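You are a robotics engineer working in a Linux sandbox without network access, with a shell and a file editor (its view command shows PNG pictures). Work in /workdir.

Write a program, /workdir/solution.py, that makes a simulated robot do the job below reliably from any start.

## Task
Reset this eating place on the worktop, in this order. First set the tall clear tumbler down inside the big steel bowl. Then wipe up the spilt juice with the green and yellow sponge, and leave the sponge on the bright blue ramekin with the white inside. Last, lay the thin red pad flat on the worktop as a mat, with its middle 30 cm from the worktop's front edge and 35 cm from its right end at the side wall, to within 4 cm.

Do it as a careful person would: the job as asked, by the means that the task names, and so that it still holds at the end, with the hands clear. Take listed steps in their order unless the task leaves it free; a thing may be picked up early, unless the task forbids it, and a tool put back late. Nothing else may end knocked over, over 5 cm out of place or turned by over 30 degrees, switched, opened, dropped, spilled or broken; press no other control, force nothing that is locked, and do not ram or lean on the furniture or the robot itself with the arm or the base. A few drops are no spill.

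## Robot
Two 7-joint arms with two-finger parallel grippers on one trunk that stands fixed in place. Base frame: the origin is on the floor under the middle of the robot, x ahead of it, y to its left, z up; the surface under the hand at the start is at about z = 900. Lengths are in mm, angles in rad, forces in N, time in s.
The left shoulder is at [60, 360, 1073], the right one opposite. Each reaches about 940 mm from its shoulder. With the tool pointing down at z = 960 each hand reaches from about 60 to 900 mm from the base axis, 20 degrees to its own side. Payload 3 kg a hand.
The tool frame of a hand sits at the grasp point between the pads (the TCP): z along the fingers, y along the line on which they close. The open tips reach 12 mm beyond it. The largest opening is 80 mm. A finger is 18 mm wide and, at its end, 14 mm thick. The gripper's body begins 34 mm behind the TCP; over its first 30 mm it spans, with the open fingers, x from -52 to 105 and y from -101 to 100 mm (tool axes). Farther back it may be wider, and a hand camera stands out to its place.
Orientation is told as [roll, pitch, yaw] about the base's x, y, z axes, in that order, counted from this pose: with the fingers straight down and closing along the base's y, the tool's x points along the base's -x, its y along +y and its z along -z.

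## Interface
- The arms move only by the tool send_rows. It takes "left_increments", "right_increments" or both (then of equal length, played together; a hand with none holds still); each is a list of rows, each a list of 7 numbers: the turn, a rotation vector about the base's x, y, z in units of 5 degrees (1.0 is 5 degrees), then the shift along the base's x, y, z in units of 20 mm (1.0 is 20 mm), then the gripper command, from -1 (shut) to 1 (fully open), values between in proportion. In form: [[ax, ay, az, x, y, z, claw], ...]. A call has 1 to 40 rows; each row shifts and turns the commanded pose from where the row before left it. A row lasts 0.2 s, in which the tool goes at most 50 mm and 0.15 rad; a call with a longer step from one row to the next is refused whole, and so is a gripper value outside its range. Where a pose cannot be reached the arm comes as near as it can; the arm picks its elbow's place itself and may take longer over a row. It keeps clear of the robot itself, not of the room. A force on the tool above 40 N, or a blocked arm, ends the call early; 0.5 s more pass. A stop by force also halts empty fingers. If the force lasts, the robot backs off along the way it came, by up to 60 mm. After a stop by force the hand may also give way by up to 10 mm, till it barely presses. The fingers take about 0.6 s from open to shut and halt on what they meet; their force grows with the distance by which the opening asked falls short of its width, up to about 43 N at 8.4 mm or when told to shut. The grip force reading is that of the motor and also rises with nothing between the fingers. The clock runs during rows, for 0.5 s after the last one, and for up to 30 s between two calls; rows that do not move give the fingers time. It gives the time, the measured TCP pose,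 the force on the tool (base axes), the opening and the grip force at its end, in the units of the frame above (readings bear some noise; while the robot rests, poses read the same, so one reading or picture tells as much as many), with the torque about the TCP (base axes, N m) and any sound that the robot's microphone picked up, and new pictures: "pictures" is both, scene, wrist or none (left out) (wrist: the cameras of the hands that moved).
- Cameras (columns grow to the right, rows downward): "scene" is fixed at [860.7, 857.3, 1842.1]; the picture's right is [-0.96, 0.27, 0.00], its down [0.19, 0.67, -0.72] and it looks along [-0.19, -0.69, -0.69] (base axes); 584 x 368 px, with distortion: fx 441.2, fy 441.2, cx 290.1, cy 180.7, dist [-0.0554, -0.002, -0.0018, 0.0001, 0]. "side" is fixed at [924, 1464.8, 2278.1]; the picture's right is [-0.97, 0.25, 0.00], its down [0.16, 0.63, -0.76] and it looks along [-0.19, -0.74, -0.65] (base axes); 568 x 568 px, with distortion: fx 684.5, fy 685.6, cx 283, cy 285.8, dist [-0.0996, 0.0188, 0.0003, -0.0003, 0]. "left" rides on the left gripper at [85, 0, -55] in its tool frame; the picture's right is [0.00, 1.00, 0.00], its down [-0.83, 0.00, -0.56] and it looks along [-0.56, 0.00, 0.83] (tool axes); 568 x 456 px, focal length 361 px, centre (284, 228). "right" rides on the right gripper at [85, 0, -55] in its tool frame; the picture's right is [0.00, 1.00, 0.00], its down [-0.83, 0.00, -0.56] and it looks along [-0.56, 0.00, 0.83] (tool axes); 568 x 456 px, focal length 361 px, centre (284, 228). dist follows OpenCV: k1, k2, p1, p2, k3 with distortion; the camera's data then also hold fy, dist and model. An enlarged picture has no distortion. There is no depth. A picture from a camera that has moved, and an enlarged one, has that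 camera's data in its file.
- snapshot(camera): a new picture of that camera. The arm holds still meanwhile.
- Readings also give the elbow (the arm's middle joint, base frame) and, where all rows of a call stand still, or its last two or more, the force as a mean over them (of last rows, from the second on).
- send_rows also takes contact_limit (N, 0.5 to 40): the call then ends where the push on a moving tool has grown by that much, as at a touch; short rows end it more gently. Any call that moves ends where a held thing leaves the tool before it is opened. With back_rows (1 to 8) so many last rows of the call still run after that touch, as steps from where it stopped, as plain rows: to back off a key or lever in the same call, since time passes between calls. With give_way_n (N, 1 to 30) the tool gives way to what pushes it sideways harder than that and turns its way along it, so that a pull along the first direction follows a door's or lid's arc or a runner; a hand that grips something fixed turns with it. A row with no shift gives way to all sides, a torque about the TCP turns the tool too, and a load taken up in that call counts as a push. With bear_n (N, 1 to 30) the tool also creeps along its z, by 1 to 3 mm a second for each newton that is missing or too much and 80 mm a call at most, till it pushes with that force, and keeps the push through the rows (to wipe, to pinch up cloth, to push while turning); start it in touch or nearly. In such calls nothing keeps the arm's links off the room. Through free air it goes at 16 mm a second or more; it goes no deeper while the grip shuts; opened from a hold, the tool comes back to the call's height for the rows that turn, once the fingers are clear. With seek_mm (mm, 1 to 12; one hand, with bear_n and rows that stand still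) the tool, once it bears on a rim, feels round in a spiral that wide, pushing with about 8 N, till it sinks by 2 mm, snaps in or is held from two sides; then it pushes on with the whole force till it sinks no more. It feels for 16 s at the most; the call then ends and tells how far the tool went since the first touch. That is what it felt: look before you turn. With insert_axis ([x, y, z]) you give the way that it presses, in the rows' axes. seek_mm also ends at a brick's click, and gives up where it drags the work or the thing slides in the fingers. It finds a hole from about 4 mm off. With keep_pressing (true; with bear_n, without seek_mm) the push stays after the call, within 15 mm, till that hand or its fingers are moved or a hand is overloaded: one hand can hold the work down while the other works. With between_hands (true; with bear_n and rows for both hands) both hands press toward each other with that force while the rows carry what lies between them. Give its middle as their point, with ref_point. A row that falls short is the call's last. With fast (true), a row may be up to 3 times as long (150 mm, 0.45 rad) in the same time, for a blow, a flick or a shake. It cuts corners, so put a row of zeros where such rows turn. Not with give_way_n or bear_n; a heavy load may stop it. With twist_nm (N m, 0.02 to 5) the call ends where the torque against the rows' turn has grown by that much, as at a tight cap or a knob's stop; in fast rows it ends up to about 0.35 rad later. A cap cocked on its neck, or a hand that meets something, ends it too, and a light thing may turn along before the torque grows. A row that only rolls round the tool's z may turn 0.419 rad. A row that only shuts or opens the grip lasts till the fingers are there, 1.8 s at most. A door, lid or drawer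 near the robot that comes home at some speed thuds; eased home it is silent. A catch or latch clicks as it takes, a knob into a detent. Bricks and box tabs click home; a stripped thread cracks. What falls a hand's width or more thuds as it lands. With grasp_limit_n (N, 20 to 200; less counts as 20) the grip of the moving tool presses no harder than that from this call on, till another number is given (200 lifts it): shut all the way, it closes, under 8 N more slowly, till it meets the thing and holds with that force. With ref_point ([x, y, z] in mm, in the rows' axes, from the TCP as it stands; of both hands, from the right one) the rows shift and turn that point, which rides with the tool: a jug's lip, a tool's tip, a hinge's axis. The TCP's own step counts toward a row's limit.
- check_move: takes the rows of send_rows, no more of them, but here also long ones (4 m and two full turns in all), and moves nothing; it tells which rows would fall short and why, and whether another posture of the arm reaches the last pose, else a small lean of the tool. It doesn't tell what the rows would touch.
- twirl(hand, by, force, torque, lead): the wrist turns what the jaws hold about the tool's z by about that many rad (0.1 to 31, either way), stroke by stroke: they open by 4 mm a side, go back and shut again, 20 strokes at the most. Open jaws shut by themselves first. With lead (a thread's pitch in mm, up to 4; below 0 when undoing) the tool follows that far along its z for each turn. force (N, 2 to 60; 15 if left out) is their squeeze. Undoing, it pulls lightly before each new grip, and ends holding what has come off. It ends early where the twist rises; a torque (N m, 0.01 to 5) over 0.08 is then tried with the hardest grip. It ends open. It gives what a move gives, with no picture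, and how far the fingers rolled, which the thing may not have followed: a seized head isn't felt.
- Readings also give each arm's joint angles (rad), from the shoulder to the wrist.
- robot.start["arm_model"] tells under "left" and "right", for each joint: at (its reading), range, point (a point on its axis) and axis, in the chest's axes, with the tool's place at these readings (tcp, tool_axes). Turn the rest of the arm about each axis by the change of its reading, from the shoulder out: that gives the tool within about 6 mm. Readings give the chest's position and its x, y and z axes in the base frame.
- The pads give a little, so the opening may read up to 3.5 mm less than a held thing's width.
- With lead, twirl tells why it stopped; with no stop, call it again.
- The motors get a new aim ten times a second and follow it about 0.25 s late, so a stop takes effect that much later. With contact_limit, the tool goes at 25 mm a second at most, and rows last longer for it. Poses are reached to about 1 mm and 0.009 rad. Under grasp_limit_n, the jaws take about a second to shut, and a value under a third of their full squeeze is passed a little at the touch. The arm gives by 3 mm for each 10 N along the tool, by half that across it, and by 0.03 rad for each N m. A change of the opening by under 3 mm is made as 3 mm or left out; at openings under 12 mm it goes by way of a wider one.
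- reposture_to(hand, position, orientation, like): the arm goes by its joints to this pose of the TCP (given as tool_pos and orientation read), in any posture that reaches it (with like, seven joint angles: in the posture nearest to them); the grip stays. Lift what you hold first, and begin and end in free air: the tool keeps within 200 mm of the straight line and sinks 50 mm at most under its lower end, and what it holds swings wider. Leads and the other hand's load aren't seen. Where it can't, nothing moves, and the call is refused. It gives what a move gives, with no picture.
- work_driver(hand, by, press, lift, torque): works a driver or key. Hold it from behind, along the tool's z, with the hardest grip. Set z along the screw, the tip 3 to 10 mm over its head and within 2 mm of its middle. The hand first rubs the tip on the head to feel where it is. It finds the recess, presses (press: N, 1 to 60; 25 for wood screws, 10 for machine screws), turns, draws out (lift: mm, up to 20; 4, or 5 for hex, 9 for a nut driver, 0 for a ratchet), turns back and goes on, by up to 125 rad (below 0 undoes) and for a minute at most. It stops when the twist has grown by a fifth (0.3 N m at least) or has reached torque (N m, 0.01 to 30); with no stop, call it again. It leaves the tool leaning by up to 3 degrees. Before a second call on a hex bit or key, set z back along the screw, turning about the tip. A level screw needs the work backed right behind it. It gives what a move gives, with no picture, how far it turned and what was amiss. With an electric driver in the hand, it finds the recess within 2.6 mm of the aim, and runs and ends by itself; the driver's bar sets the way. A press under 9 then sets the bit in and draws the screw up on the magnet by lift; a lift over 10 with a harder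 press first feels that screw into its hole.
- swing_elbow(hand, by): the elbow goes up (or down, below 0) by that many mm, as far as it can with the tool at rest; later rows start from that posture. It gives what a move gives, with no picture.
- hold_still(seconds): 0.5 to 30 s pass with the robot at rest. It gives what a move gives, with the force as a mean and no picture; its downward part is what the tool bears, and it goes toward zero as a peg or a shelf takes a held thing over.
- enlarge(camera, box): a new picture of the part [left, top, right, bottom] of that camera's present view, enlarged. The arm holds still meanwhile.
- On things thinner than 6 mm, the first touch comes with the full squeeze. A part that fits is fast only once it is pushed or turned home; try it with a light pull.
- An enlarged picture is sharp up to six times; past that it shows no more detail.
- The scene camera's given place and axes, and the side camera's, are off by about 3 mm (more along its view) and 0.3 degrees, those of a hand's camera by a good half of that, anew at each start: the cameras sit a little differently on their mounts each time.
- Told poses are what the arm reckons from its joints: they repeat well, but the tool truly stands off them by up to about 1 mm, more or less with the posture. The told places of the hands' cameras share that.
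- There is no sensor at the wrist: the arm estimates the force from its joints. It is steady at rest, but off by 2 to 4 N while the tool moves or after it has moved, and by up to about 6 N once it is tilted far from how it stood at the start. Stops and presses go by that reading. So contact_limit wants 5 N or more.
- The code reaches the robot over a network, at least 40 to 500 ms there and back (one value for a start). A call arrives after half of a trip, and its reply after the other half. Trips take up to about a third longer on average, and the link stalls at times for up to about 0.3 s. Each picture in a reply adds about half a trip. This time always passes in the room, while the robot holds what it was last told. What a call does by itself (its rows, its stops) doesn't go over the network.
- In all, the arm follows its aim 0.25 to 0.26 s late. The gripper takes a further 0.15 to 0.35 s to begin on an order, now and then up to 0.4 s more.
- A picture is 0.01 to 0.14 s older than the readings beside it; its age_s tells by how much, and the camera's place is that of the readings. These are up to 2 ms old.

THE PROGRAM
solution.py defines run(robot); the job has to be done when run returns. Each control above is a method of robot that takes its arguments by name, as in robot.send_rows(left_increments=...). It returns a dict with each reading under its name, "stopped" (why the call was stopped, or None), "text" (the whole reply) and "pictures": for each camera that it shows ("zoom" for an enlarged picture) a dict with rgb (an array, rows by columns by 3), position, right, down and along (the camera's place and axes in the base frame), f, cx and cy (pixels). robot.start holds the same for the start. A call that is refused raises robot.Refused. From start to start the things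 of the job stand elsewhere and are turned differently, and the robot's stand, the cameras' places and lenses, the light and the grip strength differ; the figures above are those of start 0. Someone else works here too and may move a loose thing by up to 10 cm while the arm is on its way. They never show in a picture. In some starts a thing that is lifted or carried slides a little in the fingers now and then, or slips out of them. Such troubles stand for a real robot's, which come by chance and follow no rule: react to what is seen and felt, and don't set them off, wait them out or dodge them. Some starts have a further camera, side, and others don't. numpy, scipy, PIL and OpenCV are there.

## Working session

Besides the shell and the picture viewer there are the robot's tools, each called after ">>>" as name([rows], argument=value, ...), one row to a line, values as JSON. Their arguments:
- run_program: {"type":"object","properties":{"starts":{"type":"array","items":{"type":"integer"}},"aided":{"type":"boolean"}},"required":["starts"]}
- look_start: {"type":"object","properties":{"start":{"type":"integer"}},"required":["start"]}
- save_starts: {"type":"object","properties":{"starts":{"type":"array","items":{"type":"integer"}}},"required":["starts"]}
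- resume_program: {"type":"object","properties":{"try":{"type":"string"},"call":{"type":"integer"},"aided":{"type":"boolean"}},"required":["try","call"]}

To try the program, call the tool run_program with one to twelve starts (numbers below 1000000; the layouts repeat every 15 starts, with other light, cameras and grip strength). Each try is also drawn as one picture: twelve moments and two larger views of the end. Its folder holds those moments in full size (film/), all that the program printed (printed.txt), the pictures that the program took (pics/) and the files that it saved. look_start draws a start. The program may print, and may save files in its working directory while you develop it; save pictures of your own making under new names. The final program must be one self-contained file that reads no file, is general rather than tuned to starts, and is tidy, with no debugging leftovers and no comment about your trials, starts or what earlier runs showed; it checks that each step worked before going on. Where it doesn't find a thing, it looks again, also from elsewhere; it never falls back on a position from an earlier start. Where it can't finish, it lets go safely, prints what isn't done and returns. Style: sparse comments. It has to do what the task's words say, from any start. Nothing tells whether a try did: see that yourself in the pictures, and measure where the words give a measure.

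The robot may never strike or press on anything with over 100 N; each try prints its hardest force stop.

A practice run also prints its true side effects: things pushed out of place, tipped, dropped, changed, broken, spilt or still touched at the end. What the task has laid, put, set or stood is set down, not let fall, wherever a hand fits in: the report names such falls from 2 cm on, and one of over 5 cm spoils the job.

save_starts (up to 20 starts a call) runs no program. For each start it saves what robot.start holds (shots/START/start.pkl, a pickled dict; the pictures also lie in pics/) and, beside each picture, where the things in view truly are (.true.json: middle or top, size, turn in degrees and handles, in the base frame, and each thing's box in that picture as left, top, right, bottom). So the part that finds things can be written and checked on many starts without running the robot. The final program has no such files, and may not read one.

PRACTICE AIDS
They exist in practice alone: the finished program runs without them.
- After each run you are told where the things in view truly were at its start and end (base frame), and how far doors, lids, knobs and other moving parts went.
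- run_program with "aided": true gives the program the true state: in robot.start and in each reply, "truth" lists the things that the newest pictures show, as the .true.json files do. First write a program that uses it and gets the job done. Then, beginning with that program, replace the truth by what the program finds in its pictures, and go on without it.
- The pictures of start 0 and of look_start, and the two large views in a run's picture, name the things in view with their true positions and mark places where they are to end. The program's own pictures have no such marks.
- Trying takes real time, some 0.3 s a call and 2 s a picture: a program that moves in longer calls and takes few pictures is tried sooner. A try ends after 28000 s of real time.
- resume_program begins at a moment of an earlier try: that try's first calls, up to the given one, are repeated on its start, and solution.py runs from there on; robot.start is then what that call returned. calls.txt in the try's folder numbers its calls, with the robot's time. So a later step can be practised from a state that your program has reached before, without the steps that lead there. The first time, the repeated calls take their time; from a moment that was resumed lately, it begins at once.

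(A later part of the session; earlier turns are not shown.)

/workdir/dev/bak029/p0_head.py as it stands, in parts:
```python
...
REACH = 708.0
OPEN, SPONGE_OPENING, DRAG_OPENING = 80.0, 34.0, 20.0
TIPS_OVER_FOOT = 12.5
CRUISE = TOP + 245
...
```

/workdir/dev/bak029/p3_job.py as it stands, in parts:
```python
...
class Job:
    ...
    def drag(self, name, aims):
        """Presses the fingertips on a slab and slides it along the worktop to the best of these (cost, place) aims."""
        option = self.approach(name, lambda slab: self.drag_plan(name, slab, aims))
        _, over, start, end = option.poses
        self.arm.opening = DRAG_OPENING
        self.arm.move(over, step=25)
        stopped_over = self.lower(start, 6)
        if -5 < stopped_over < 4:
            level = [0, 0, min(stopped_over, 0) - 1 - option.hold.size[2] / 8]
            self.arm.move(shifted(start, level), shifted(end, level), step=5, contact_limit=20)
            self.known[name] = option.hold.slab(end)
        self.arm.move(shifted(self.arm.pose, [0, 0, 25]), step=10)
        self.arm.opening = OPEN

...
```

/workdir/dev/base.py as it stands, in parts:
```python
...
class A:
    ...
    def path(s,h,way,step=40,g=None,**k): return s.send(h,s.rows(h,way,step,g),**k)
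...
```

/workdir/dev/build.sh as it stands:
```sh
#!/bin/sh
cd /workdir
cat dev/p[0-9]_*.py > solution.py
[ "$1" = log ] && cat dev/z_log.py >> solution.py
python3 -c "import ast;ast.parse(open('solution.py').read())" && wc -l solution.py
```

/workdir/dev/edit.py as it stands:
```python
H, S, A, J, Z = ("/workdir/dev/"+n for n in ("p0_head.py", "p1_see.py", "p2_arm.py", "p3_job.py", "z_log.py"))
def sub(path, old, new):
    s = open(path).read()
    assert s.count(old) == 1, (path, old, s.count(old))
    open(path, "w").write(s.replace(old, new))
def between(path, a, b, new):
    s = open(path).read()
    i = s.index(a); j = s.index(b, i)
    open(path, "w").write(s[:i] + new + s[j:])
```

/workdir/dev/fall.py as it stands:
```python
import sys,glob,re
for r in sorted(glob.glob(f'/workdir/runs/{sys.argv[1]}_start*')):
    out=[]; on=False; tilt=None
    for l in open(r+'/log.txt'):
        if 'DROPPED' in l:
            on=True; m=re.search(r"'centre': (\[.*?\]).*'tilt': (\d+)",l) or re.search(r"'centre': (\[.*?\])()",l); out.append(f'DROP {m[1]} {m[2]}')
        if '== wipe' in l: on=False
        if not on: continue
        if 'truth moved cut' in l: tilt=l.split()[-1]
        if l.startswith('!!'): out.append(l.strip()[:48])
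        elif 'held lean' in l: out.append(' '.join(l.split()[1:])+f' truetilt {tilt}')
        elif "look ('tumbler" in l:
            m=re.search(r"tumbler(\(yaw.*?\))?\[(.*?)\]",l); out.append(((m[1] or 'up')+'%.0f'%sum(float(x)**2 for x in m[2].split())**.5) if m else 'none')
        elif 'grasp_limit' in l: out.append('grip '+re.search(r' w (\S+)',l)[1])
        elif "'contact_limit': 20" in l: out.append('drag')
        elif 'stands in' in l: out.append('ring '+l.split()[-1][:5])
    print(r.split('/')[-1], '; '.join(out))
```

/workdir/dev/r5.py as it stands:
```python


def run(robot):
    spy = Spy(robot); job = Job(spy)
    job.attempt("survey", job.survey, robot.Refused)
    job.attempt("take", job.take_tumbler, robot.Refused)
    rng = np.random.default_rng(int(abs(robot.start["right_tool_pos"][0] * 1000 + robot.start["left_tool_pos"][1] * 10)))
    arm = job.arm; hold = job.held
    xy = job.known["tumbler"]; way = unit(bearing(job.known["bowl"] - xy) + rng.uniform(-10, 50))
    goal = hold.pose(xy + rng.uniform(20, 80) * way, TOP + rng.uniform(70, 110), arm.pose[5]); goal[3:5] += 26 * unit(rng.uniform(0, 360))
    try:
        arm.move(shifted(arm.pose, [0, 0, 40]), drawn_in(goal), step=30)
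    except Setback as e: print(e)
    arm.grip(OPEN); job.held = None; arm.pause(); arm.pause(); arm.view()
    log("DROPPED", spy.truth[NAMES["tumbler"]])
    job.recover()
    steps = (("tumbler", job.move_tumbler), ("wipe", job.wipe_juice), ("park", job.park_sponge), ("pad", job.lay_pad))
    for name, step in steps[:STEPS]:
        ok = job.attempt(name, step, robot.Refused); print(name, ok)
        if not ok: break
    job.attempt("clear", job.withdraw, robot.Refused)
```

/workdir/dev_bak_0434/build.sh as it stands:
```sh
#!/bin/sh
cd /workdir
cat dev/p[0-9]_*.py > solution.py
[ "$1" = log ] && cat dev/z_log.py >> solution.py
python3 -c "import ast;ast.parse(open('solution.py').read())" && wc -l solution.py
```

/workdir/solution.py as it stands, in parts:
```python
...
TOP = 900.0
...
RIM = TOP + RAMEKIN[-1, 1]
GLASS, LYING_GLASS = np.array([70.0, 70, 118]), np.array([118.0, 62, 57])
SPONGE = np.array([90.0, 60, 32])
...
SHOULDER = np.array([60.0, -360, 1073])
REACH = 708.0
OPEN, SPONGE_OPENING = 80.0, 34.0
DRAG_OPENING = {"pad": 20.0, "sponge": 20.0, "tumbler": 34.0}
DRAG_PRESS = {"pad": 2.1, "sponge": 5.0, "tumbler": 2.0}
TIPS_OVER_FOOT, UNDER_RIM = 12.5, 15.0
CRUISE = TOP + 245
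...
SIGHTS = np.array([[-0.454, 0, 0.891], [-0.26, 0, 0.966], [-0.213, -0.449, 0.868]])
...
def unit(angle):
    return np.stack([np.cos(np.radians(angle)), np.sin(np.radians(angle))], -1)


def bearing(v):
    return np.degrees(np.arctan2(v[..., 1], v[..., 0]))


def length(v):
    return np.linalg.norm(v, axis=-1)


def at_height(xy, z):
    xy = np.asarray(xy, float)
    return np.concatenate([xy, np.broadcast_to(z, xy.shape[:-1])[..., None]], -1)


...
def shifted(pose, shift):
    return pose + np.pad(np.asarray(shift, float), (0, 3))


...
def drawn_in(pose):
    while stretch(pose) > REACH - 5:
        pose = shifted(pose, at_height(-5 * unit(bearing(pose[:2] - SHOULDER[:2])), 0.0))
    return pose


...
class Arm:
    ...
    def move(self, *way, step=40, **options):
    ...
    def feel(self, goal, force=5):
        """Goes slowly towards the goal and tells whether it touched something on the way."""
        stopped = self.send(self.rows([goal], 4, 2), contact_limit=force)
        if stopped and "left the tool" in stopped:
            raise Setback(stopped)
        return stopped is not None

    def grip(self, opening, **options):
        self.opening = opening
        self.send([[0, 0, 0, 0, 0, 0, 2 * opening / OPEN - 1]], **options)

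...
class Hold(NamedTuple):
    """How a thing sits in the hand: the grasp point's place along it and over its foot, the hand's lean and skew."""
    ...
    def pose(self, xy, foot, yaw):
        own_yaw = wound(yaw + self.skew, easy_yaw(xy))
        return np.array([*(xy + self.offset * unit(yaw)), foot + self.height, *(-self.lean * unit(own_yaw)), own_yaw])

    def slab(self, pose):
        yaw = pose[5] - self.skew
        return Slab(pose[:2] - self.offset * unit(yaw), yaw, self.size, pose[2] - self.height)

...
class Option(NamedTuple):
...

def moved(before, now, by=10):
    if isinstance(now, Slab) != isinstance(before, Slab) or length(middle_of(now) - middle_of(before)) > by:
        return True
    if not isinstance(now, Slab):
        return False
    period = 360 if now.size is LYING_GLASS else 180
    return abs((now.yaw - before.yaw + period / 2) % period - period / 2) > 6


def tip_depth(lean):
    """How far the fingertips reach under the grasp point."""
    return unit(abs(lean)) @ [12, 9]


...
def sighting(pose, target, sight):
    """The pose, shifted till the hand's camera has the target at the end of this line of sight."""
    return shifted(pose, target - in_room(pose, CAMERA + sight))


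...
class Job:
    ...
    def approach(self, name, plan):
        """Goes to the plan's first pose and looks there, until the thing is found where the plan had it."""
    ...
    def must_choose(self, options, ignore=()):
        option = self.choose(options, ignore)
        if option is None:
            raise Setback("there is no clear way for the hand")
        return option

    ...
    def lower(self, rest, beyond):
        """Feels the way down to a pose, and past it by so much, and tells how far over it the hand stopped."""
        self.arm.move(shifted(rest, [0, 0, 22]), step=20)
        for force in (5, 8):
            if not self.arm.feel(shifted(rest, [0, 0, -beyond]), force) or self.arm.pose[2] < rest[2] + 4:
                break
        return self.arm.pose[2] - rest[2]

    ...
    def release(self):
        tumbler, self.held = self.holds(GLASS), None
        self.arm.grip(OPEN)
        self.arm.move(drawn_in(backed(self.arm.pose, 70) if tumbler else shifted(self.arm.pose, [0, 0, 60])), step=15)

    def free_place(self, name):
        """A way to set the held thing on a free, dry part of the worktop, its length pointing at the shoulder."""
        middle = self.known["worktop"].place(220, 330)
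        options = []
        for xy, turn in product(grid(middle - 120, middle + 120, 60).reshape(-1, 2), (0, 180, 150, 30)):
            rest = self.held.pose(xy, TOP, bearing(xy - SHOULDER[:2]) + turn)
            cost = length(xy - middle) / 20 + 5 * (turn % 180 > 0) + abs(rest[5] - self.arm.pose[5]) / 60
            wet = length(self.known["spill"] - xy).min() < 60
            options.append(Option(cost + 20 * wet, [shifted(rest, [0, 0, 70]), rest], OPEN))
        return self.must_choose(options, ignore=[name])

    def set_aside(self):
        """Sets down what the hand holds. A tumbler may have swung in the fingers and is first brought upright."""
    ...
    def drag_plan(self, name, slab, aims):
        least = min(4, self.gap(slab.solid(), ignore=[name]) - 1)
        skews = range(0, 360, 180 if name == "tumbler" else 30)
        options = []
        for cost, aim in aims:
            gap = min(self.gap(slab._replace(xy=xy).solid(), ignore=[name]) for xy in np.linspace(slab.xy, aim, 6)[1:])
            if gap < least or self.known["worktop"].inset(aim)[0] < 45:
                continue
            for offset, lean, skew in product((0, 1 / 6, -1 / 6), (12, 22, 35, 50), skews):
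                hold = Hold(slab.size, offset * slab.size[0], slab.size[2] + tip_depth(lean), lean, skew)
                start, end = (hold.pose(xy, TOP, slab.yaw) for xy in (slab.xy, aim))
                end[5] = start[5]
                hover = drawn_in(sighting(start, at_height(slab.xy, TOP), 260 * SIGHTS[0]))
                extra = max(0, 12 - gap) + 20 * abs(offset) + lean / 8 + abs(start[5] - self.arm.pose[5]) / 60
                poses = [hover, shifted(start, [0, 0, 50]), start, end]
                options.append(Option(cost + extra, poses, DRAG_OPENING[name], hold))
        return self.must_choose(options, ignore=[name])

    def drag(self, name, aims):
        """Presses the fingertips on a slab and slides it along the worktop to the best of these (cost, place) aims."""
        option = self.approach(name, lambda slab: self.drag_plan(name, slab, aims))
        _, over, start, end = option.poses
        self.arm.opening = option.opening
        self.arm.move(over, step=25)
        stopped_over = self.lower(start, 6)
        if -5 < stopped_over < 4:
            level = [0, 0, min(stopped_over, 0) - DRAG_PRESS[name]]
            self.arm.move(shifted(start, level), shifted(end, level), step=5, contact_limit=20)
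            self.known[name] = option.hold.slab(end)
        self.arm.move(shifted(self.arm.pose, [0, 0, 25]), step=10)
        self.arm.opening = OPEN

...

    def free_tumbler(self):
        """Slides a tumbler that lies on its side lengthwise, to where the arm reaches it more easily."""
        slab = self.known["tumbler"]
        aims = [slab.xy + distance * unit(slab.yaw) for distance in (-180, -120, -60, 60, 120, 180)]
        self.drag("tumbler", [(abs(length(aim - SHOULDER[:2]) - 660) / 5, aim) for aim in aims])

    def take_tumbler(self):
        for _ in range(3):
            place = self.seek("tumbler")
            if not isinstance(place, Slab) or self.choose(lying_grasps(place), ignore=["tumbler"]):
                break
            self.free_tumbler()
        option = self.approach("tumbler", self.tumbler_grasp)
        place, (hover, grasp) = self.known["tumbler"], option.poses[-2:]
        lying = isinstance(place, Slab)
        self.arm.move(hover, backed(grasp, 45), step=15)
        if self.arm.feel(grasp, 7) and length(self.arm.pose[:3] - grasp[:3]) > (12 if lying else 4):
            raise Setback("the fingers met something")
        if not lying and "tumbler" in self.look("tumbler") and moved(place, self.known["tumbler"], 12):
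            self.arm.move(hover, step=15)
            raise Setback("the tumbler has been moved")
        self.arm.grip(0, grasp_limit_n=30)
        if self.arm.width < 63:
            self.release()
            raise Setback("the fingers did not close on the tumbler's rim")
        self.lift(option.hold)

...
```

>>> run_program(starts=[167,169,173,176,177,178,179,180], aided=true)

```text
start 167: the program ran to its end; ended at 203 s after 74 calls; force stops 0; side effects: glass was dropped, not set down; sponge was laid on the spill, not wiped over it; cut glass tumbler was let fall 11 cm into its place; picture: runs/035_start167/film.png
truly, at the start (base frame, mm): cut glass tumbler middle [898.0, -296.0, 959.0], turned -146.0 degrees; steel mixing bowl middle [541.0, 168.0, 953.0], turned 94.0 degrees; sponge middle [534.0, -37.0, 916.0]; ramekin middle [750.0, 20.0, 923.0], turned -90.0 degrees; scouring pad middle [714.0, -360.0, 905.0], turned -113.0 degrees; right end of the worktop top [1015.0, -320.0, 900.0], turned -90.0 degrees; oil bottle cap middle [870.0, 285.0, 1113.0], turned -80.0 degrees; yellow egg separator middle [770.0, 138.0, 944.0], turned -115.0 degrees; clean floral bowl middle [780.0, 160.0, 928.0], turned -90.0 degrees
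truly, at the end (base frame, mm): cut glass tumbler middle [949.0, -142.0, 932.0], turned -67.0 degrees; steel mixing bowl middle [541.0, 168.0, 953.0], turned 94.0 degrees; sponge middle [534.0, -37.0, 916.0]; ramekin middle [750.0, 20.0, 923.0], turned -90.0 degrees; scouring pad middle [714.0, -360.0, 905.0], turned -113.0 degrees; right end of the worktop top [1015.0, -320.0, 900.0], turned -90.0 degrees
truly, parts that move: dial turns from 0 (shut) to 355 (open) degrees: 0 at the start, 0 to 0 on the way, 0 at the end; kitchen scale tare button slides from 0 (shut) to 2 (open) mm: -0 at the start, -0 to -0 on the way, -0 at the end
tumbler: there is no clear way for the hand
tumbler: there is no clear way for the hand
tumbler: there is no clear way for the hand
tumbler: there is no clear way for the hand
tumbler: there is no clear way for the hand
tumbler: there is no clear way for the hand
tumbler False

start 169: the program ran to its end; ended at 199 s after 73 calls; force stops 0; side effects: glass was dropped, not set down; sponge was laid on the spill, not wiped over it; cut glass tumbler was let fall 13 cm into its place; picture: runs/035_start169/film.png
truly, at the start (base frame, mm): cut glass tumbler middle [881.0, -288.0, 959.0], turned 40.0 degrees; steel mixing bowl middle [580.0, 170.0, 953.0], turned -90.0 degrees; sponge middle [548.0, -54.0, 916.0]; ramekin middle [750.0, 20.0, 923.0], turned -90.0 degrees; scouring pad middle [548.0, -359.0, 905.0], turned 143.0 degrees; right end of the worktop top [1015.0, -320.0, 900.0], turned -90.0 degrees
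truly, at the end (base frame, mm): cut glass tumbler middle [923.0, -170.0, 932.0], turned 61.0 degrees; steel mixing bowl middle [580.0, 170.0, 953.0], turned -90.0 degrees; sponge middle [548.0, -54.0, 916.0]; ramekin middle [750.0, 20.0, 923.0], turned -90.0 degrees; scouring pad middle [548.0, -359.0, 905.0], turned 143.0 degrees; right end of the worktop top [1015.0, -320.0, 900.0], turned -90.0 degrees
truly, parts that move: dial turns from 0 (shut) to 355 (open) degrees: 0 at the start, 0 to 0 on the way, 0 at the end; kitchen scale tare button slides from 0 (shut) to 2 (open) mm: -0 at the start, -0 to -0 on the way, -0 at the end
tumbler: there is no clear way for the hand
tumbler: there is no clear way for the hand
tumbler: there is no clear way for the hand
tumbler: there is no clear way for the hand
tumbler: there is no clear way for the hand
tumbler: there is no clear way for the hand
tumbler False

start 173: the program ran to its end; ended at 1287 s after 379 calls; force stops 0; side effects: glass was dropped, not set down; sponge was laid on the spill, not wiped over it; cut glass tumbler was let fall 10 cm into its place; picture: runs/035_start173/film.png
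truly, at the start (base frame, mm): cut glass tumbler middle [811.0, -203.0, 959.0], turned -128.0 degrees; steel mixing bowl middle [530.0, 170.0, 953.0], turned -90.0 degrees; sponge middle [535.0, 6.0, 916.0]; ramekin middle [700.0, 20.0, 923.0], turned -90.0 degrees; scouring pad middle [484.0, -248.0, 905.0], turned 3.0 degrees; right end of the worktop top [965.0, -320.0, 900.0], turned -90.0 degrees; yellow egg separator middle [720.0, 138.0, 944.0], turned -115.0 degrees; oil bottle cap middle [820.0, 285.0, 1113.0], turned -80.0 degrees; clean floral bowl middle [730.0, 160.0, 928.0], turned -90.0 degrees; salt pot middle [700.0, 285.0, 920.0], turned -90.0 degrees; oil bottle middle [820.0, 285.0, 1009.0], turned -80.0 degrees; lemon juice jug middle [715.0, 395.0, 940.0], turned 110.0 degrees
truly, at the end (base frame, mm): cut glass tumbler middle [945.0, -214.0, 931.0], turned -123.0 degrees; steel mixing bowl middle [530.0, 170.0, 953.0], turned -90.0 degrees; sponge middle [535.0, 6.0, 916.0]; ramekin middle [700.0, 20.0, 923.0], turned -90.0 degrees; scouring pad middle [484.0, -248.0, 905.0], turned 3.0 degrees; right end of the worktop top [965.0, -320.0, 900.0], turned -90.0 degrees
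truly, parts that move: dial turns from 0 (shut) to 355 (open) degrees: 0 at the start, 0 to 0 on the way, 0 at the end; kitchen scale tare button slides from 0 (shut) to 2 (open) mm: -0 at the start, -0 to -0 on the way, -0 at the end
tumbler: there is no clear way for the hand
tumbler: there is no clear way for the hand
tumbler: there is no clear way for the hand
tumbler: there is no clear way for the hand
tumbler: there is no clear way for the hand
tumbler: there is no clear way for the hand
tumbler False

start 176: the program ran to its end; ended at 337 s after 193 calls; force stops 0; side effects: none; picture: runs/035_start176/film.png
truly, at the start (base frame, mm): cut glass tumbler middle [889.0, -309.0, 959.0], turned -7.0 degrees; steel mixing bowl middle [615.0, 205.0, 953.0], turned 83.0 degrees; sponge middle [553.0, -23.0, 916.0]; ramekin middle [801.0, -28.0, 923.0], turned -127.0 degrees; scouring pad middle [641.0, -410.0, 905.0], turned -43.0 degrees; right end of the worktop top [1065.0, -320.0, 900.0], turned -90.0 degrees
truly, at the end (base frame, mm): cut glass tumbler middle [613.0, 203.0, 962.0], turned 30.0 degrees; steel mixing bowl middle [615.0, 205.0, 953.0], turned 83.0 degrees; sponge middle [800.0, -26.0, 962.0]; ramekin middle [801.0, -28.0, 923.0], turned -127.0 degrees; scouring pad middle [806.0, -198.0, 905.0], turned -40.0 degrees; right end of the worktop top [1065.0, -320.0, 900.0], turned -90.0 degrees
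truly, parts that move: dial turns from 0 (shut) to 355 (open) degrees: 0 at the start, 0 to 0 on the way, 0 at the end; kitchen scale tare button slides from 0 (shut) to 2 (open) mm: -0 at the start, -0 to -0 on the way, -0 at the end
tumbler: the bowl has been moved
tumbler True
wipe: stopped in row 9 (right hand): the held thing left the tool; the commanded pose is now the measured one
wipe True
park True
pad True

start 177: the program ran to its end; ended at 514 s after 227 calls; force stops 0; side effects: none; picture: runs/035_start177/film.png
truly, at the start (base frame, mm): cut glass tumbler middle [796.0, -183.0, 959.0], turned 41.0 degrees; steel mixing bowl middle [492.0, 163.0, 953.0], turned 10.0 degrees; sponge middle [497.0, -56.0, 916.0]; ramekin middle [700.0, 20.0, 923.0], turned -90.0 degrees; scouring pad middle [512.0, -352.0, 905.0], turned -26.0 degrees; right end of the worktop top [965.0, -320.0, 900.0], turned -90.0 degrees; oil bottle cap middle [820.0, 285.0, 1113.0], turned -80.0 degrees; yellow egg separator middle [720.0, 138.0, 944.0], turned -115.0 degrees; clean floral bowl middle [730.0, 160.0, 928.0], turned -90.0 degrees; oil bottle middle [820.0, 285.0, 1009.0], turned -80.0 degrees; salt pot middle [700.0, 285.0, 920.0], turned -90.0 degrees; lemon juice jug middle [715.0, 395.0, 940.0], turned 110.0 degrees
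truly, at the end (base frame, mm): cut glass tumbler middle [493.0, 162.0, 962.0], turned 140.0 degrees; steel mixing bowl middle [492.0, 163.0, 953.0], turned 10.0 degrees; sponge middle [698.0, 17.0, 962.0]; ramekin middle [700.0, 20.0, 923.0], turned -90.0 degrees; scouring pad middle [695.0, -196.0, 905.0], turned -27.0 degrees; right end of the worktop top [965.0, -320.0, 900.0], turned -90.0 degrees
truly, parts that move: dial turns from 0 (shut) to 355 (open) degrees: 0 at the start, 0 to 0 on the way, 0 at the end; kitchen scale tare button slides from 0 (shut) to 2 (open) mm: -0 at the start, -0 to -0 on the way, -0 at the end
tumbler True
wipe True
park True
pad True

start 178: the program ran to its end; ended at 939 s after 371 calls; force stops 0; side effects: none; picture: runs/035_start178/film.png
truly, at the start (base frame, mm): cut glass tumbler middle [871.0, -304.0, 959.0], turned 154.0 degrees; steel mixing bowl middle [593.0, 193.0, 953.0], turned -8.0 degrees; sponge middle [590.0, -37.0, 916.0]; ramekin middle [925.0, -25.0, 923.0], turned 177.0 degrees; scouring pad middle [601.0, -296.0, 905.0], turned -3.0 degrees; right end of the worktop top [1065.0, -320.0, 900.0], turned -90.0 degrees; yellow egg separator middle [820.0, 138.0, 944.0], turned -115.0 degrees; oil bottle cap middle [920.0, 285.0, 1113.0], turned -80.0 degrees; clean floral bowl middle [830.0, 160.0, 928.0], turned -90.0 degrees; salt pot middle [800.0, 285.0, 920.0], turned -90.0 degrees
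truly, at the end (base frame, mm): cut glass tumbler middle [592.0, 193.0, 962.0], turned -143.0 degrees; steel mixing bowl middle [593.0, 193.0, 953.0], turned -8.0 degrees; sponge middle [925.0, -25.0, 962.0]; ramekin middle [925.0, -25.0, 923.0], turned 177.0 degrees; scouring pad middle [797.0, -197.0, 905.0], turned -3.0 degrees; right end of the worktop top [1065.0, -320.0, 900.0], turned -90.0 degrees
truly, parts that move: dial turns from 0 (shut) to 355 (open) degrees: 0 at the start, 0 to 0 on the way, 0 at the end; kitchen scale tare button slides from 0 (shut) to 2 (open) mm: -0 at the start, -0 to -0 on the way, -0 at the end
tumbler: there is no clear way for the hand
tumbler: there is no clear way for the hand
tumbler True
wipe True
park True
pad True

start 179: the program ran to its end; ended at 271 s after 150 calls; force stops 0; side effects: none; picture: runs/035_start179/film.png
truly, at the start (base frame, mm): cut glass tumbler middle [959.0, -193.0, 959.0], turned -116.0 degrees; steel mixing bowl middle [598.0, 156.0, 953.0], turned 4.0 degrees; sponge middle [587.0, -32.0, 916.0]; ramekin middle [791.0, -42.0, 923.0], turned 90.0 degrees; scouring pad middle [816.0, -328.0, 905.0], turned 12.0 degrees; right end of the worktop top [1065.0, -320.0, 900.0], turned -90.0 degrees; oil bottle cap middle [920.0, 285.0, 1113.0], turned -80.0 degrees; yellow egg separator middle [820.0, 138.0, 944.0], turned -115.0 degrees; salt pot middle [800.0, 285.0, 920.0], turned -90.0 degrees; clean floral bowl middle [830.0, 160.0, 928.0], turned -90.0 degrees; oil bottle middle [920.0, 285.0, 1009.0], turned -80.0 degrees; lemon juice jug middle [815.0, 395.0, 940.0], turned 110.0 degrees
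truly, at the end (base frame, mm): cut glass tumbler middle [595.0, 151.0, 962.0], turned -137.0 degrees; steel mixing bowl middle [598.0, 156.0, 953.0], turned 4.0 degrees; sponge middle [790.0, -44.0, 962.0]; ramekin middle [791.0, -42.0, 923.0], turned 90.0 degrees; scouring pad middle [802.0, -200.0, 905.0], turned 12.0 degrees; right end of the worktop top [1065.0, -320.0, 900.0], turned -90.0 degrees
truly, parts that move: dial turns from 0 (shut) to 355 (open) degrees: 0 at the start, 0 to 0 on the way, 0 at the end; kitchen scale tare button slides from 0 (shut) to 2 (open) mm: -0 at the start, -0 to -0 on the way, -0 at the end
tumbler True
wipe True
park True
pad True

start 180: the program ran to its end; ended at 419 s after 191 calls; force stops 0; side effects: none; picture: runs/035_start180/film.png
truly, at the start (base frame, mm): cut glass tumbler middle [756.0, -277.0, 959.0], turned 153.0 degrees; steel mixing bowl middle [508.0, 276.0, 953.0], turned -77.0 degrees; sponge middle [571.0, 74.0, 916.0]; ramekin middle [700.0, 20.0, 923.0], turned -90.0 degrees; scouring pad middle [537.0, -334.0, 905.0], turned 161.0 degrees; right end of the worktop top [965.0, -320.0, 900.0], turned -90.0 degrees; yellow egg separator middle [720.0, 138.0, 944.0], turned -115.0 degrees; oil bottle cap middle [820.0, 285.0, 1113.0], turned -80.0 degrees; clean floral bowl middle [730.0, 160.0, 928.0], turned -90.0 degrees
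truly, at the end (base frame, mm): cut glass tumbler middle [503.0, 272.0, 962.0], turned -137.0 degrees; steel mixing bowl middle [508.0, 276.0, 953.0], turned -77.0 degrees; sponge middle [708.0, 21.0, 962.0]; ramekin middle [700.0, 20.0, 923.0], turned -90.0 degrees; scouring pad middle [699.0, -199.0, 905.0], turned 161.0 degrees; right end of the worktop top [965.0, -320.0, 900.0], turned -90.0 degrees
truly, parts that move: dial turns from 0 (shut) to 355 (open) degrees: 0 at the start, 0 to 0 on the way, 0 at the end; kitchen scale tare button slides from 0 (shut) to 2 (open) mm: -0 at the start, -0 to -0 on the way, -0 at the end
tumbler True
wipe True
park True
pad True
```

```bash
cd /workdir && python3 dev/fall.py 035 | cut -c1-520; for s in 173 178; do awk '/DROPPED/{f=1} f' runs/035_start$s/log.txt | grep -A1 "contact_limit\|choose [0-9][0-9]" | grep -v "^--\|check\|picture\|rows [0-9]* {} " | sed 's/np.float64//g; s/ el \[.*q3 [-0-9.]*//' | cut -c1-170 | head -12; done
```

```text
035_start167 DROP [949.0, -142.0, 932.0] 87; (yaw 50)3; !! there is no clear way for the hand; (yaw 50)3; !! there is no clear way for the hand; (yaw 50)4; !! there is no clear way for the hand; (yaw 50)3; !! there is no clear way for the hand; (yaw 50)4; !! there is no clear way for the hand; (yaw 50)3; !! there is no clear way for the hand
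035_start169 DROP [923.0, -170.0, 932.0] 87; (yaw 50)1; !! there is no clear way for the hand; (yaw 50)2; !! there is no clear way for the hand; (yaw 50)2; !! there is no clear way for the hand; (yaw 50)2; !! there is no clear way for the hand; (yaw 50)2; !! there is no clear way for the hand; (yaw 50)2; !! there is no clear way for the hand
035_start173 DROP [944.0, -216.0, 932.0] 87; (yaw 330)2; (yaw 330)2; drag; drag; none; (yaw 328)4; (yaw 330)2; drag; drag; none; (yaw 328)3; (yaw 330)2; drag; drag; !! there is no clear way for the hand; (yaw 328)2; (yaw 330)2; drag; drag; none; (yaw 328)3; (yaw 328)3; drag; drag; none; (yaw 328)4; (yaw 330)2; drag; drag; !! there is no clear way for the hand; (yaw 328)2; (yaw 330)2; drag; drag; none; (yaw 328)4; (yaw 328)3; drag; drag; none; (yaw 330)2; (yaw 330)1; drag; drag; !! there is no clear way for the hand
035_start176 DROP [905.0, -282.0, 959.0] 0; up3; up3; up2; grip 69.3; !! the bowl has been moved; ring 0.087
035_start177 DROP [850.0, -261.0, 932.0] 87; (yaw 306)2; (yaw 308)1; drag; drag; none; (yaw 304)2; (yaw 306)2; drag; none; (yaw 304)1; (yaw 306)2; drag; none; none; (yaw 306)2; (yaw 304)1; grip 68.9; lean 28 hand 60 truetilt 27; lean 29 hand 28 truetilt 6; up2; up2; up4; grip 69.1; ring 0.089
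035_start178 DROP [871.0, -294.0, 932.0] 87; (yaw 330)4; (yaw 330)1; drag; drag; (yaw 140)419; none; (yaw 330)5; (yaw 150)7; (yaw 150)6; drag; drag; none; (yaw 312)2; (yaw 314)3; drag; drag; (yaw 312)2; !! there is no clear way for the hand; (yaw 312)2; (yaw 312)1; drag; drag; none; (yaw 312)2; (yaw 312)1; drag; drag; none; (yaw 314)3; (yaw 312)1; drag; drag; none; (yaw 314)0; !! there is no clear way for the hand; (yaw 314)1; (yaw 314)1; drag; none; (yaw 314)1; (yaw 314)1; drag; (yaw 314)1; (yaw 316)1; grip 68.4; 
035_start179 DROP [837.0, -165.0, 959.0] 0; up1; up1; up1; grip 67.2; ring 0.097
035_start180 DROP [768.0, -373.0, 932.0] 87; (yaw 292)3; (yaw 292)1; grip 67.9; lean 70 hand 60 truetilt 10; lean 72 hand 70 truetilt 3; up3; up1; up4; grip 69.0; ring 0.132
      choose 144 ((29.9), array([ 789.6, -127.7,  971.6,   43.3,  -25. ,  150. ]), 34.0, ((0.0), (71.60785130430928), 50, 180), 'gap', (33.0)) 0.0s
 53 t=118.7 r rows 8 {'contact_limit': 5} [945.5, -216.5, 972.8] [ -0.  50. 150.] F [-0.3, 2.7, 0.2] w 33.9 gf 0.3 stopped in row 8 (right hand): the force on the tool ch
 54 t=126.8 r rows 36 {'contact_limit': 20} [794.3, -127.9, 969.5] [ -0.  50. 150.] F [0.9, 3.1, -0.1] w 33.9 gf 0.1  
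 55 t=127.9 r rows 1 {'contact_limit': 20} [790.4, -125.9, 969.5] [ -0.  50. 150.] F [0.5, 2.1, -0.6] w 33.9 gf 0.0  
      choose 144 ((33.9), array([ 778. , -107.9,  971.6,   42.4,  -26.5,  148. ]), 34.0, ((-19.666666666666664), (71.60785130430928), 50, 180), 'gap', (31.5)) 0.0s
 70 t=194.1 r rows 7 {'contact_limit': 5} [928.6, -203.8, 971.1] [  0.  50. 148.] F [1.0, 3.0, 1.9] w 33.8 gf 0.2 stopped in row 7 (right hand): the force on the tool cha
 71 t=202.1 r rows 36 {'contact_limit': 20} [782.0, -111.1, 969.1] [ -0.  50. 148.] F [0.7, 2.2, -0.3] w 33.8 gf 0.0  
 72 t=203.1 r rows 1 {'contact_limit': 20} [776.4, -108.4, 969.6] [  0.  50. 148.] F [-0.1, 3.7, -0.4] w 33.8 gf 0.0  
      choose 144 ((33.9), array([ 777.7, -108. ,  971.6,   42.4,  -26.5,  148. ]), 34.0, ((-19.666666666666664), (71.60785130430928), 50, 180), 'gap', (31.5)) 0.0s
 88 t=266.0 r rows 8 {'contact_limit': 5} [929.2, -203.2, 971.2] [  0.  50. 148.] F [0.5, 2.5, -0.5] w 33.8 gf 0.3 stopped in row 8 (right hand): the force on the tool ch
 89 t=274.0 r rows 36 {'contact_limit': 20} [781.6, -112.4, 968.7] [ -1.  50. 148.] F [0.4, 1.3, -1.0] w 33.8 gf 0.0  
 90 t=275.3 r rows 1 {'contact_limit': 20} [776.8, -108.3, 968.8] [  0.  50. 148.] F [-0.2, 1.3, -1.3] w 33.8 gf 0.0  
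      choose 144 ((8.6), array([ 718.7, -204.8,  971.5,   19.1,  -11. ,  150. ]), 34.0, ((0.0), (71.49766559554466), 22, 180), 'gap', (64.3)) 0.0s
 58 t=115.4 r rows 7 {'contact_limit': 5} [870.1, -294.5, 971.8] [  0.  22. 150.] F [-0.8, 0.3, 3.1] w 34.1 gf 0.2 stopped in row 7 (right hand): the force on the tool ch
 59 t=123.2 r rows 36 {'contact_limit': 20} [720.3, -206.2, 969.6] [  0.  22. 150.] F [0.5, 1.7, -1.1] w 33.8 gf 0.0  
      truth moved cut glass tumbler [870.0, -296.0, 931.0] -> [858.0, -286.0, 931.0] tilt 87
 60 t=124.1 r rows 1 {'contact_limit': 20} [714.0, -204.1, 969.2] [ -0.  22. 150.] F [0.3, 1.2, 0.3] w 33.8 gf 0.0  
      choose 72 ((32.5), array([713.8, -40.8, 972. , -26.8,  22.5, -40. ]), 34.0, ((-19.666666666666664), (71.99201245862731), 35, 180), 'gap', (14.5)) 0.5s
      choose 72 ((21.6), array([744.7, -66.7, 970.6,  10.4,  -6. , 150. ]), 34.0, ((0.0), (70.6089764261655), 12, 180), 'gap', (59.4)) 0.1s
      choose 72 ((18.5), array([744.7, -66.7, 970.6,  10.4,  -6. , 150. ]), 34.0, ((0.0), (70.6089764261655), 12, 0), 'gap', (59.4)) 0.1s
 84 t=221.8 r rows 7 {'contact_limit': 5} [863.4, -282.7, 973.7] [ -0.  12. 150.] F [0.0, 2.2, 2.6] w 33.8 gf 0.0 stopped in row 7 (right hand): the force on the tool cha
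 85 t=229.6 r rows 36 {'contact_limit': 20} [781.6, -135.3, 969.0] [  0.  12. 150.] F [0.8, -1.1, -0.9] w 33.8 gf 0.0  
      truth moved cut glass tumbler [858.0, -286.0, 931.0] -> [836.0, -226.0, 931.0] tilt 87
 86 t=233.5 r rows 16 {'contact_limit': 20} [743.8, -67.1, 968.1] [  0.  12. 150.] F [1.1, -0.6, -0.3] w 33.8 gf 0.0  
```

```bash
cd /workdir && cat > /tmp/e7.py <<'EOF'
import sys; sys.path.insert(0,'/workdir/dev')
from edit import *
sub(H, "np.array([118.0, 62, 57])", "np.array([118.0, 66, 66])")
sub(H, 'OPEN, SPONGE_OPENING = 80.0, 34.0\n', 'OPEN, SPONGE_OPENING, DRAG_OPENING = 80.0, 34.0, 20.0\n')
sub(H, 'DRAG_OPENING = {"pad": 20.0, "sponge": 20.0, "tumbler": 34.0}\nDRAG_PRESS = {"pad": 2.1, "sponge": 5.0, "tumbler": 2.0}\n', '')
sub(J, '''        skews = range(0, 360, 180 if name == "tumbler" else 30)
''', '')
between(J, "            for offset, lean, skew in product((0, 1 / 6", "        return self.must_choose(options, ignore=[name])\n\n    def drag(", '''            for effort, opening, hold in drag_holds(slab.size):
                start, end = (hold.pose(xy, TOP, slab.yaw) for xy in (slab.xy, aim))
                end[5] = start[5]
                hover = drawn_in(sighting(start, at_height(slab.xy, TOP), 260 * SIGHTS[0]))
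                extra = max(0, 12 - gap) + effort + abs(hold.lean) / 8 + abs(start[5] - self.arm.pose[5]) / 60
                options.append(Option(cost + extra, [hover, shifted(start, [0, 0, 50]), start, end], opening, hold))
''')
sub(J, "min(stopped_over, 0) - DRAG_PRESS[name]]", "min(stopped_over, 0) - 1 - option.hold.size[2] / 8]")
sub(J, "def moved(before", '''def drag_holds(size):
    """Cost, opening and hold for sliding a thing: a lying tumbler is gripped at its foot, others are pressed on."""
    if size is LYING_GLASS:
        for lean, skew in product((12, 30, 50, -12, -30), (0, 20, -20)):
            yield abs(skew) / 3, OPEN, Hold(size, UNDER_RIM - size[0] / 2, 31.0, lean, skew + 180 * (lean > 0))
    else:
        for offset, lean, skew in product((0, 1 / 6, -1 / 6), (12, 22, 35, 50), range(0, 360, 30)):
            yield 20 * abs(offset), DRAG_OPENING, Hold(size, offset * size[0], size[2] + tip_depth(lean), lean, skew)


def moved(before''')
between(J, "    def free_tumbler(", "    def take_tumbler(", '''    def free_tumbler(self):
        """Takes a tumbler that lies on its side by its foot and slides it to where the arm reaches it easily."""
        xy = self.known["tumbler"].xy
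        shifts = product((60, 120, 180), bearing(SHOULDER[:2] - xy) + np.arange(-60, 61, 30))
        places = [xy + distance * unit(angle) for distance, angle in shifts]
        aims = [(abs(length(place - SHOULDER[:2]) - 660) / 5, place) for place in places]
        option = self.approach("tumbler", lambda slab: self.drag_plan("tumbler", slab, aims))
        _, over, start, end = option.poses
        self.arm.move(over, step=25)
        if self.lower(start, 0) < 8:
            self.arm.grip(0, grasp_limit_n=30)
            self.arm.feel(shifted(end, [0, 0, 2]), 15)
            self.known["tumbler"] = option.hold.slab(self.arm.pose)
        self.release()

''')
EOF
python3 /tmp/e7.py && sh dev/build.sh log && echo "STEPS = 1" >> solution.py && cat dev/r5.py >> solution.py
```

```text
1288 solution.py
```

>>> run_program(starts=[167,169,173,177,178,182], aided=true)

```text
start 167: the program ran to its end; ended at 340 s after 156 calls; force stops 0; side effects: sponge was laid on the spill, not wiped over it; picture: runs/036_start167/film.png
truly, at the start (base frame, mm): cut glass tumbler middle [898.0, -296.0, 959.0], turned -146.0 degrees; steel mixing bowl middle [541.0, 168.0, 953.0], turned 94.0 degrees; sponge middle [534.0, -37.0, 916.0]; ramekin middle [750.0, 20.0, 923.0], turned -90.0 degrees; scouring pad middle [714.0, -360.0, 905.0], turned -113.0 degrees; right end of the worktop top [1015.0, -320.0, 900.0], turned -90.0 degrees; oil bottle cap middle [870.0, 285.0, 1113.0], turned -80.0 degrees; yellow egg separator middle [770.0, 138.0, 944.0], turned -115.0 degrees; clean floral bowl middle [780.0, 160.0, 928.0], turned -90.0 degrees
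truly, at the end (base frame, mm): cut glass tumbler middle [538.0, 163.0, 962.0], turned 124.0 degrees; steel mixing bowl middle [541.0, 168.0, 953.0], turned 94.0 degrees; sponge middle [534.0, -37.0, 916.0]; ramekin middle [750.0, 20.0, 923.0], turned -90.0 degrees; scouring pad middle [714.0, -360.0, 905.0], turned -113.0 degrees; right end of the worktop top [1015.0, -320.0, 900.0], turned -90.0 degrees
truly, parts that move: dial turns from 0 (shut) to 355 (open) degrees: 0 at the start, 0 to 0 on the way, 0 at the end; kitchen scale tare button slides from 0 (shut) to 2 (open) mm: -0 at the start, -0 to -0 on the way, -0 at the end
tumbler: the arm fell short
tumbler True

start 169: the program ran to its end; ended at 302 s after 131 calls; force stops 0; side effects: sponge was laid on the spill, not wiped over it; picture: runs/036_start169/film.png
truly, at the start (base frame, mm): cut glass tumbler middle [881.0, -288.0, 959.0], turned 40.0 degrees; steel mixing bowl middle [580.0, 170.0, 953.0], turned -90.0 degrees; sponge middle [548.0, -54.0, 916.0]; ramekin middle [750.0, 20.0, 923.0], turned -90.0 degrees; scouring pad middle [548.0, -359.0, 905.0], turned 143.0 degrees; right end of the worktop top [1015.0, -320.0, 900.0], turned -90.0 degrees
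truly, at the end (base frame, mm): cut glass tumbler middle [578.0, 165.0, 962.0], turned 43.0 degrees; steel mixing bowl middle [580.0, 170.0, 953.0], turned -90.0 degrees; sponge middle [548.0, -54.0, 916.0]; ramekin middle [750.0, 20.0, 923.0], turned -90.0 degrees; scouring pad middle [548.0, -359.0, 905.0], turned 143.0 degrees; right end of the worktop top [1015.0, -320.0, 900.0], turned -90.0 degrees
truly, parts that move: dial turns from 0 (shut) to 355 (open) degrees: 0 at the start, 0 to 0 on the way, 0 at the end; kitchen scale tare button slides from 0 (shut) to 2 (open) mm: -0 at the start, -0 to -0 on the way, -0 at the end
tumbler True

start 173: the program ran to its end; ended at 340 s after 141 calls; force stops 0; side effects: sponge was laid on the spill, not wiped over it; picture: runs/036_start173/film.png
truly, at the start (base frame, mm): cut glass tumbler middle [811.0, -203.0, 959.0], turned -128.0 degrees; steel mixing bowl middle [530.0, 170.0, 953.0], turned -90.0 degrees; sponge middle [535.0, 6.0, 916.0]; ramekin middle [700.0, 20.0, 923.0], turned -90.0 degrees; scouring pad middle [484.0, -248.0, 905.0], turned 3.0 degrees; right end of the worktop top [965.0, -320.0, 900.0], turned -90.0 degrees; yellow egg separator middle [720.0, 138.0, 944.0], turned -115.0 degrees; oil bottle cap middle [820.0, 285.0, 1113.0], turned -80.0 degrees; clean floral bowl middle [730.0, 160.0, 928.0], turned -90.0 degrees; salt pot middle [700.0, 285.0, 920.0], turned -90.0 degrees; oil bottle middle [820.0, 285.0, 1009.0], turned -80.0 degrees; lemon juice jug middle [715.0, 395.0, 940.0], turned 110.0 degrees
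truly, at the end (base frame, mm): cut glass tumbler middle [528.0, 168.0, 962.0], turned -95.0 degrees; steel mixing bowl middle [530.0, 170.0, 953.0], turned -90.0 degrees; sponge middle [535.0, 6.0, 916.0]; ramekin middle [700.0, 20.0, 923.0], turned -90.0 degrees; scouring pad middle [484.0, -248.0, 905.0], turned 3.0 degrees; right end of the worktop top [965.0, -320.0, 900.0], turned -90.0 degrees
truly, parts that move: dial turns from 0 (shut) to 355 (open) degrees: 0 at the start, 0 to 0 on the way, 0 at the end; kitchen scale tare button slides from 0 (shut) to 2 (open) mm: -0 at the start, -0 to -0 on the way, -0 at the end
tumbler: stopped in row 4 (right hand): the held thing left the tool; the commanded pose is now the measured one
tumbler True

start 177: the program ran to its end; ended at 338 s after 151 calls; force stops 0; side effects: sponge was laid on the spill, not wiped over it; picture: runs/036_start177/film.png
truly, at the start (base frame, mm): cut glass tumbler middle [796.0, -183.0, 959.0], turned 41.0 degrees; steel mixing bowl middle [492.0, 163.0, 953.0], turned 10.0 degrees; sponge middle [497.0, -56.0, 916.0]; ramekin middle [700.0, 20.0, 923.0], turned -90.0 degrees; scouring pad middle [512.0, -352.0, 905.0], turned -26.0 degrees; right end of the worktop top [965.0, -320.0, 900.0], turned -90.0 degrees; oil bottle cap middle [820.0, 285.0, 1113.0], turned -80.0 degrees; yellow egg separator middle [720.0, 138.0, 944.0], turned -115.0 degrees; clean floral bowl middle [730.0, 160.0, 928.0], turned -90.0 degrees; oil bottle middle [820.0, 285.0, 1009.0], turned -80.0 degrees; salt pot middle [700.0, 285.0, 920.0], turned -90.0 degrees; lemon juice jug middle [715.0, 395.0, 940.0], turned 110.0 degrees
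truly, at the end (base frame, mm): cut glass tumbler middle [492.0, 161.0, 962.0], turned 133.0 degrees; steel mixing bowl middle [492.0, 163.0, 953.0], turned 10.0 degrees; sponge middle [497.0, -56.0, 916.0]; ramekin middle [700.0, 20.0, 923.0], turned -90.0 degrees; scouring pad middle [512.0, -352.0, 905.0], turned -26.0 degrees; right end of the worktop top [965.0, -320.0, 900.0], turned -90.0 degrees
truly, parts that move: dial turns from 0 (shut) to 355 (open) degrees: 0 at the start, 0 to 0 on the way, 0 at the end; kitchen scale tare button slides from 0 (shut) to 2 (open) mm: -0 at the start, -0 to -0 on the way, -0 at the end
tumbler True

start 178: the program ran to its end; ended at 239 s after 115 calls; force stops 0; side effects: sponge was laid on the spill, not wiped over it; picture: runs/036_start178/film.png
truly, at the start (base frame, mm): cut glass tumbler middle [871.0, -304.0, 959.0], turned 154.0 degrees; steel mixing bowl middle [593.0, 193.0, 953.0], turned -8.0 degrees; sponge middle [590.0, -37.0, 916.0]; ramekin middle [925.0, -25.0, 923.0], turned 177.0 degrees; scouring pad middle [601.0, -296.0, 905.0], turned -3.0 degrees; right end of the worktop top [1065.0, -320.0, 900.0], turned -90.0 degrees; yellow egg separator middle [820.0, 138.0, 944.0], turned -115.0 degrees; oil bottle cap middle [920.0, 285.0, 1113.0], turned -80.0 degrees; clean floral bowl middle [830.0, 160.0, 928.0], turned -90.0 degrees; salt pot middle [800.0, 285.0, 920.0], turned -90.0 degrees
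truly, at the end (base frame, mm): cut glass tumbler middle [590.0, 191.0, 962.0], turned -160.0 degrees; steel mixing bowl middle [593.0, 193.0, 953.0], turned -8.0 degrees; sponge middle [590.0, -37.0, 916.0]; ramekin middle [925.0, -25.0, 923.0], turned 177.0 degrees; scouring pad middle [601.0, -296.0, 905.0], turned -3.0 degrees; right end of the worktop top [1065.0, -320.0, 900.0], turned -90.0 degrees
truly, parts that move: dial turns from 0 (shut) to 355 (open) degrees: 0 at the start, 0 to 0 on the way, 0 at the end; kitchen scale tare button slides from 0 (shut) to 2 (open) mm: -0 at the start, -0 to -0 on the way, -0 at the end
tumbler True

start 182: the program ran to its end; ended at 158 s after 78 calls; force stops 0; side effects: sponge was laid on the spill, not wiped over it; picture: runs/036_start182/film.png
truly, at the start (base frame, mm): cut glass tumbler middle [898.0, -296.0, 959.0], turned -146.0 degrees; steel mixing bowl middle [541.0, 168.0, 953.0], turned 94.0 degrees; sponge middle [534.0, -37.0, 916.0]; ramekin middle [750.0, 20.0, 923.0], turned -90.0 degrees; scouring pad middle [714.0, -360.0, 905.0], turned -113.0 degrees; right end of the worktop top [1015.0, -320.0, 900.0], turned -90.0 degrees; oil bottle cap middle [870.0, 285.0, 1113.0], turned -80.0 degrees; yellow egg separator middle [770.0, 138.0, 944.0], turned -115.0 degrees; clean floral bowl middle [780.0, 160.0, 928.0], turned -90.0 degrees; salt pot middle [750.0, 285.0, 920.0], turned -90.0 degrees; oil bottle middle [870.0, 285.0, 1009.0], turned -80.0 degrees
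truly, at the end (base frame, mm): cut glass tumbler middle [538.0, 166.0, 962.0], turned -75.0 degrees; steel mixing bowl middle [541.0, 168.0, 953.0], turned 94.0 degrees; sponge middle [534.0, -37.0, 916.0]; ramekin middle [750.0, 20.0, 923.0], turned -90.0 degrees; scouring pad middle [714.0, -360.0, 905.0], turned -113.0 degrees; right end of the worktop top [1015.0, -320.0, 900.0], turned -90.0 degrees
truly, parts that move: dial turns from 0 (shut) to 355 (open) degrees: 0 at the start, 0 to 0 on the way, 0 at the end; kitchen scale tare button slides from 0 (shut) to 2 (open) mm: -0 at the start, -0 to -0 on the way, -0 at the end
tumbler True
```

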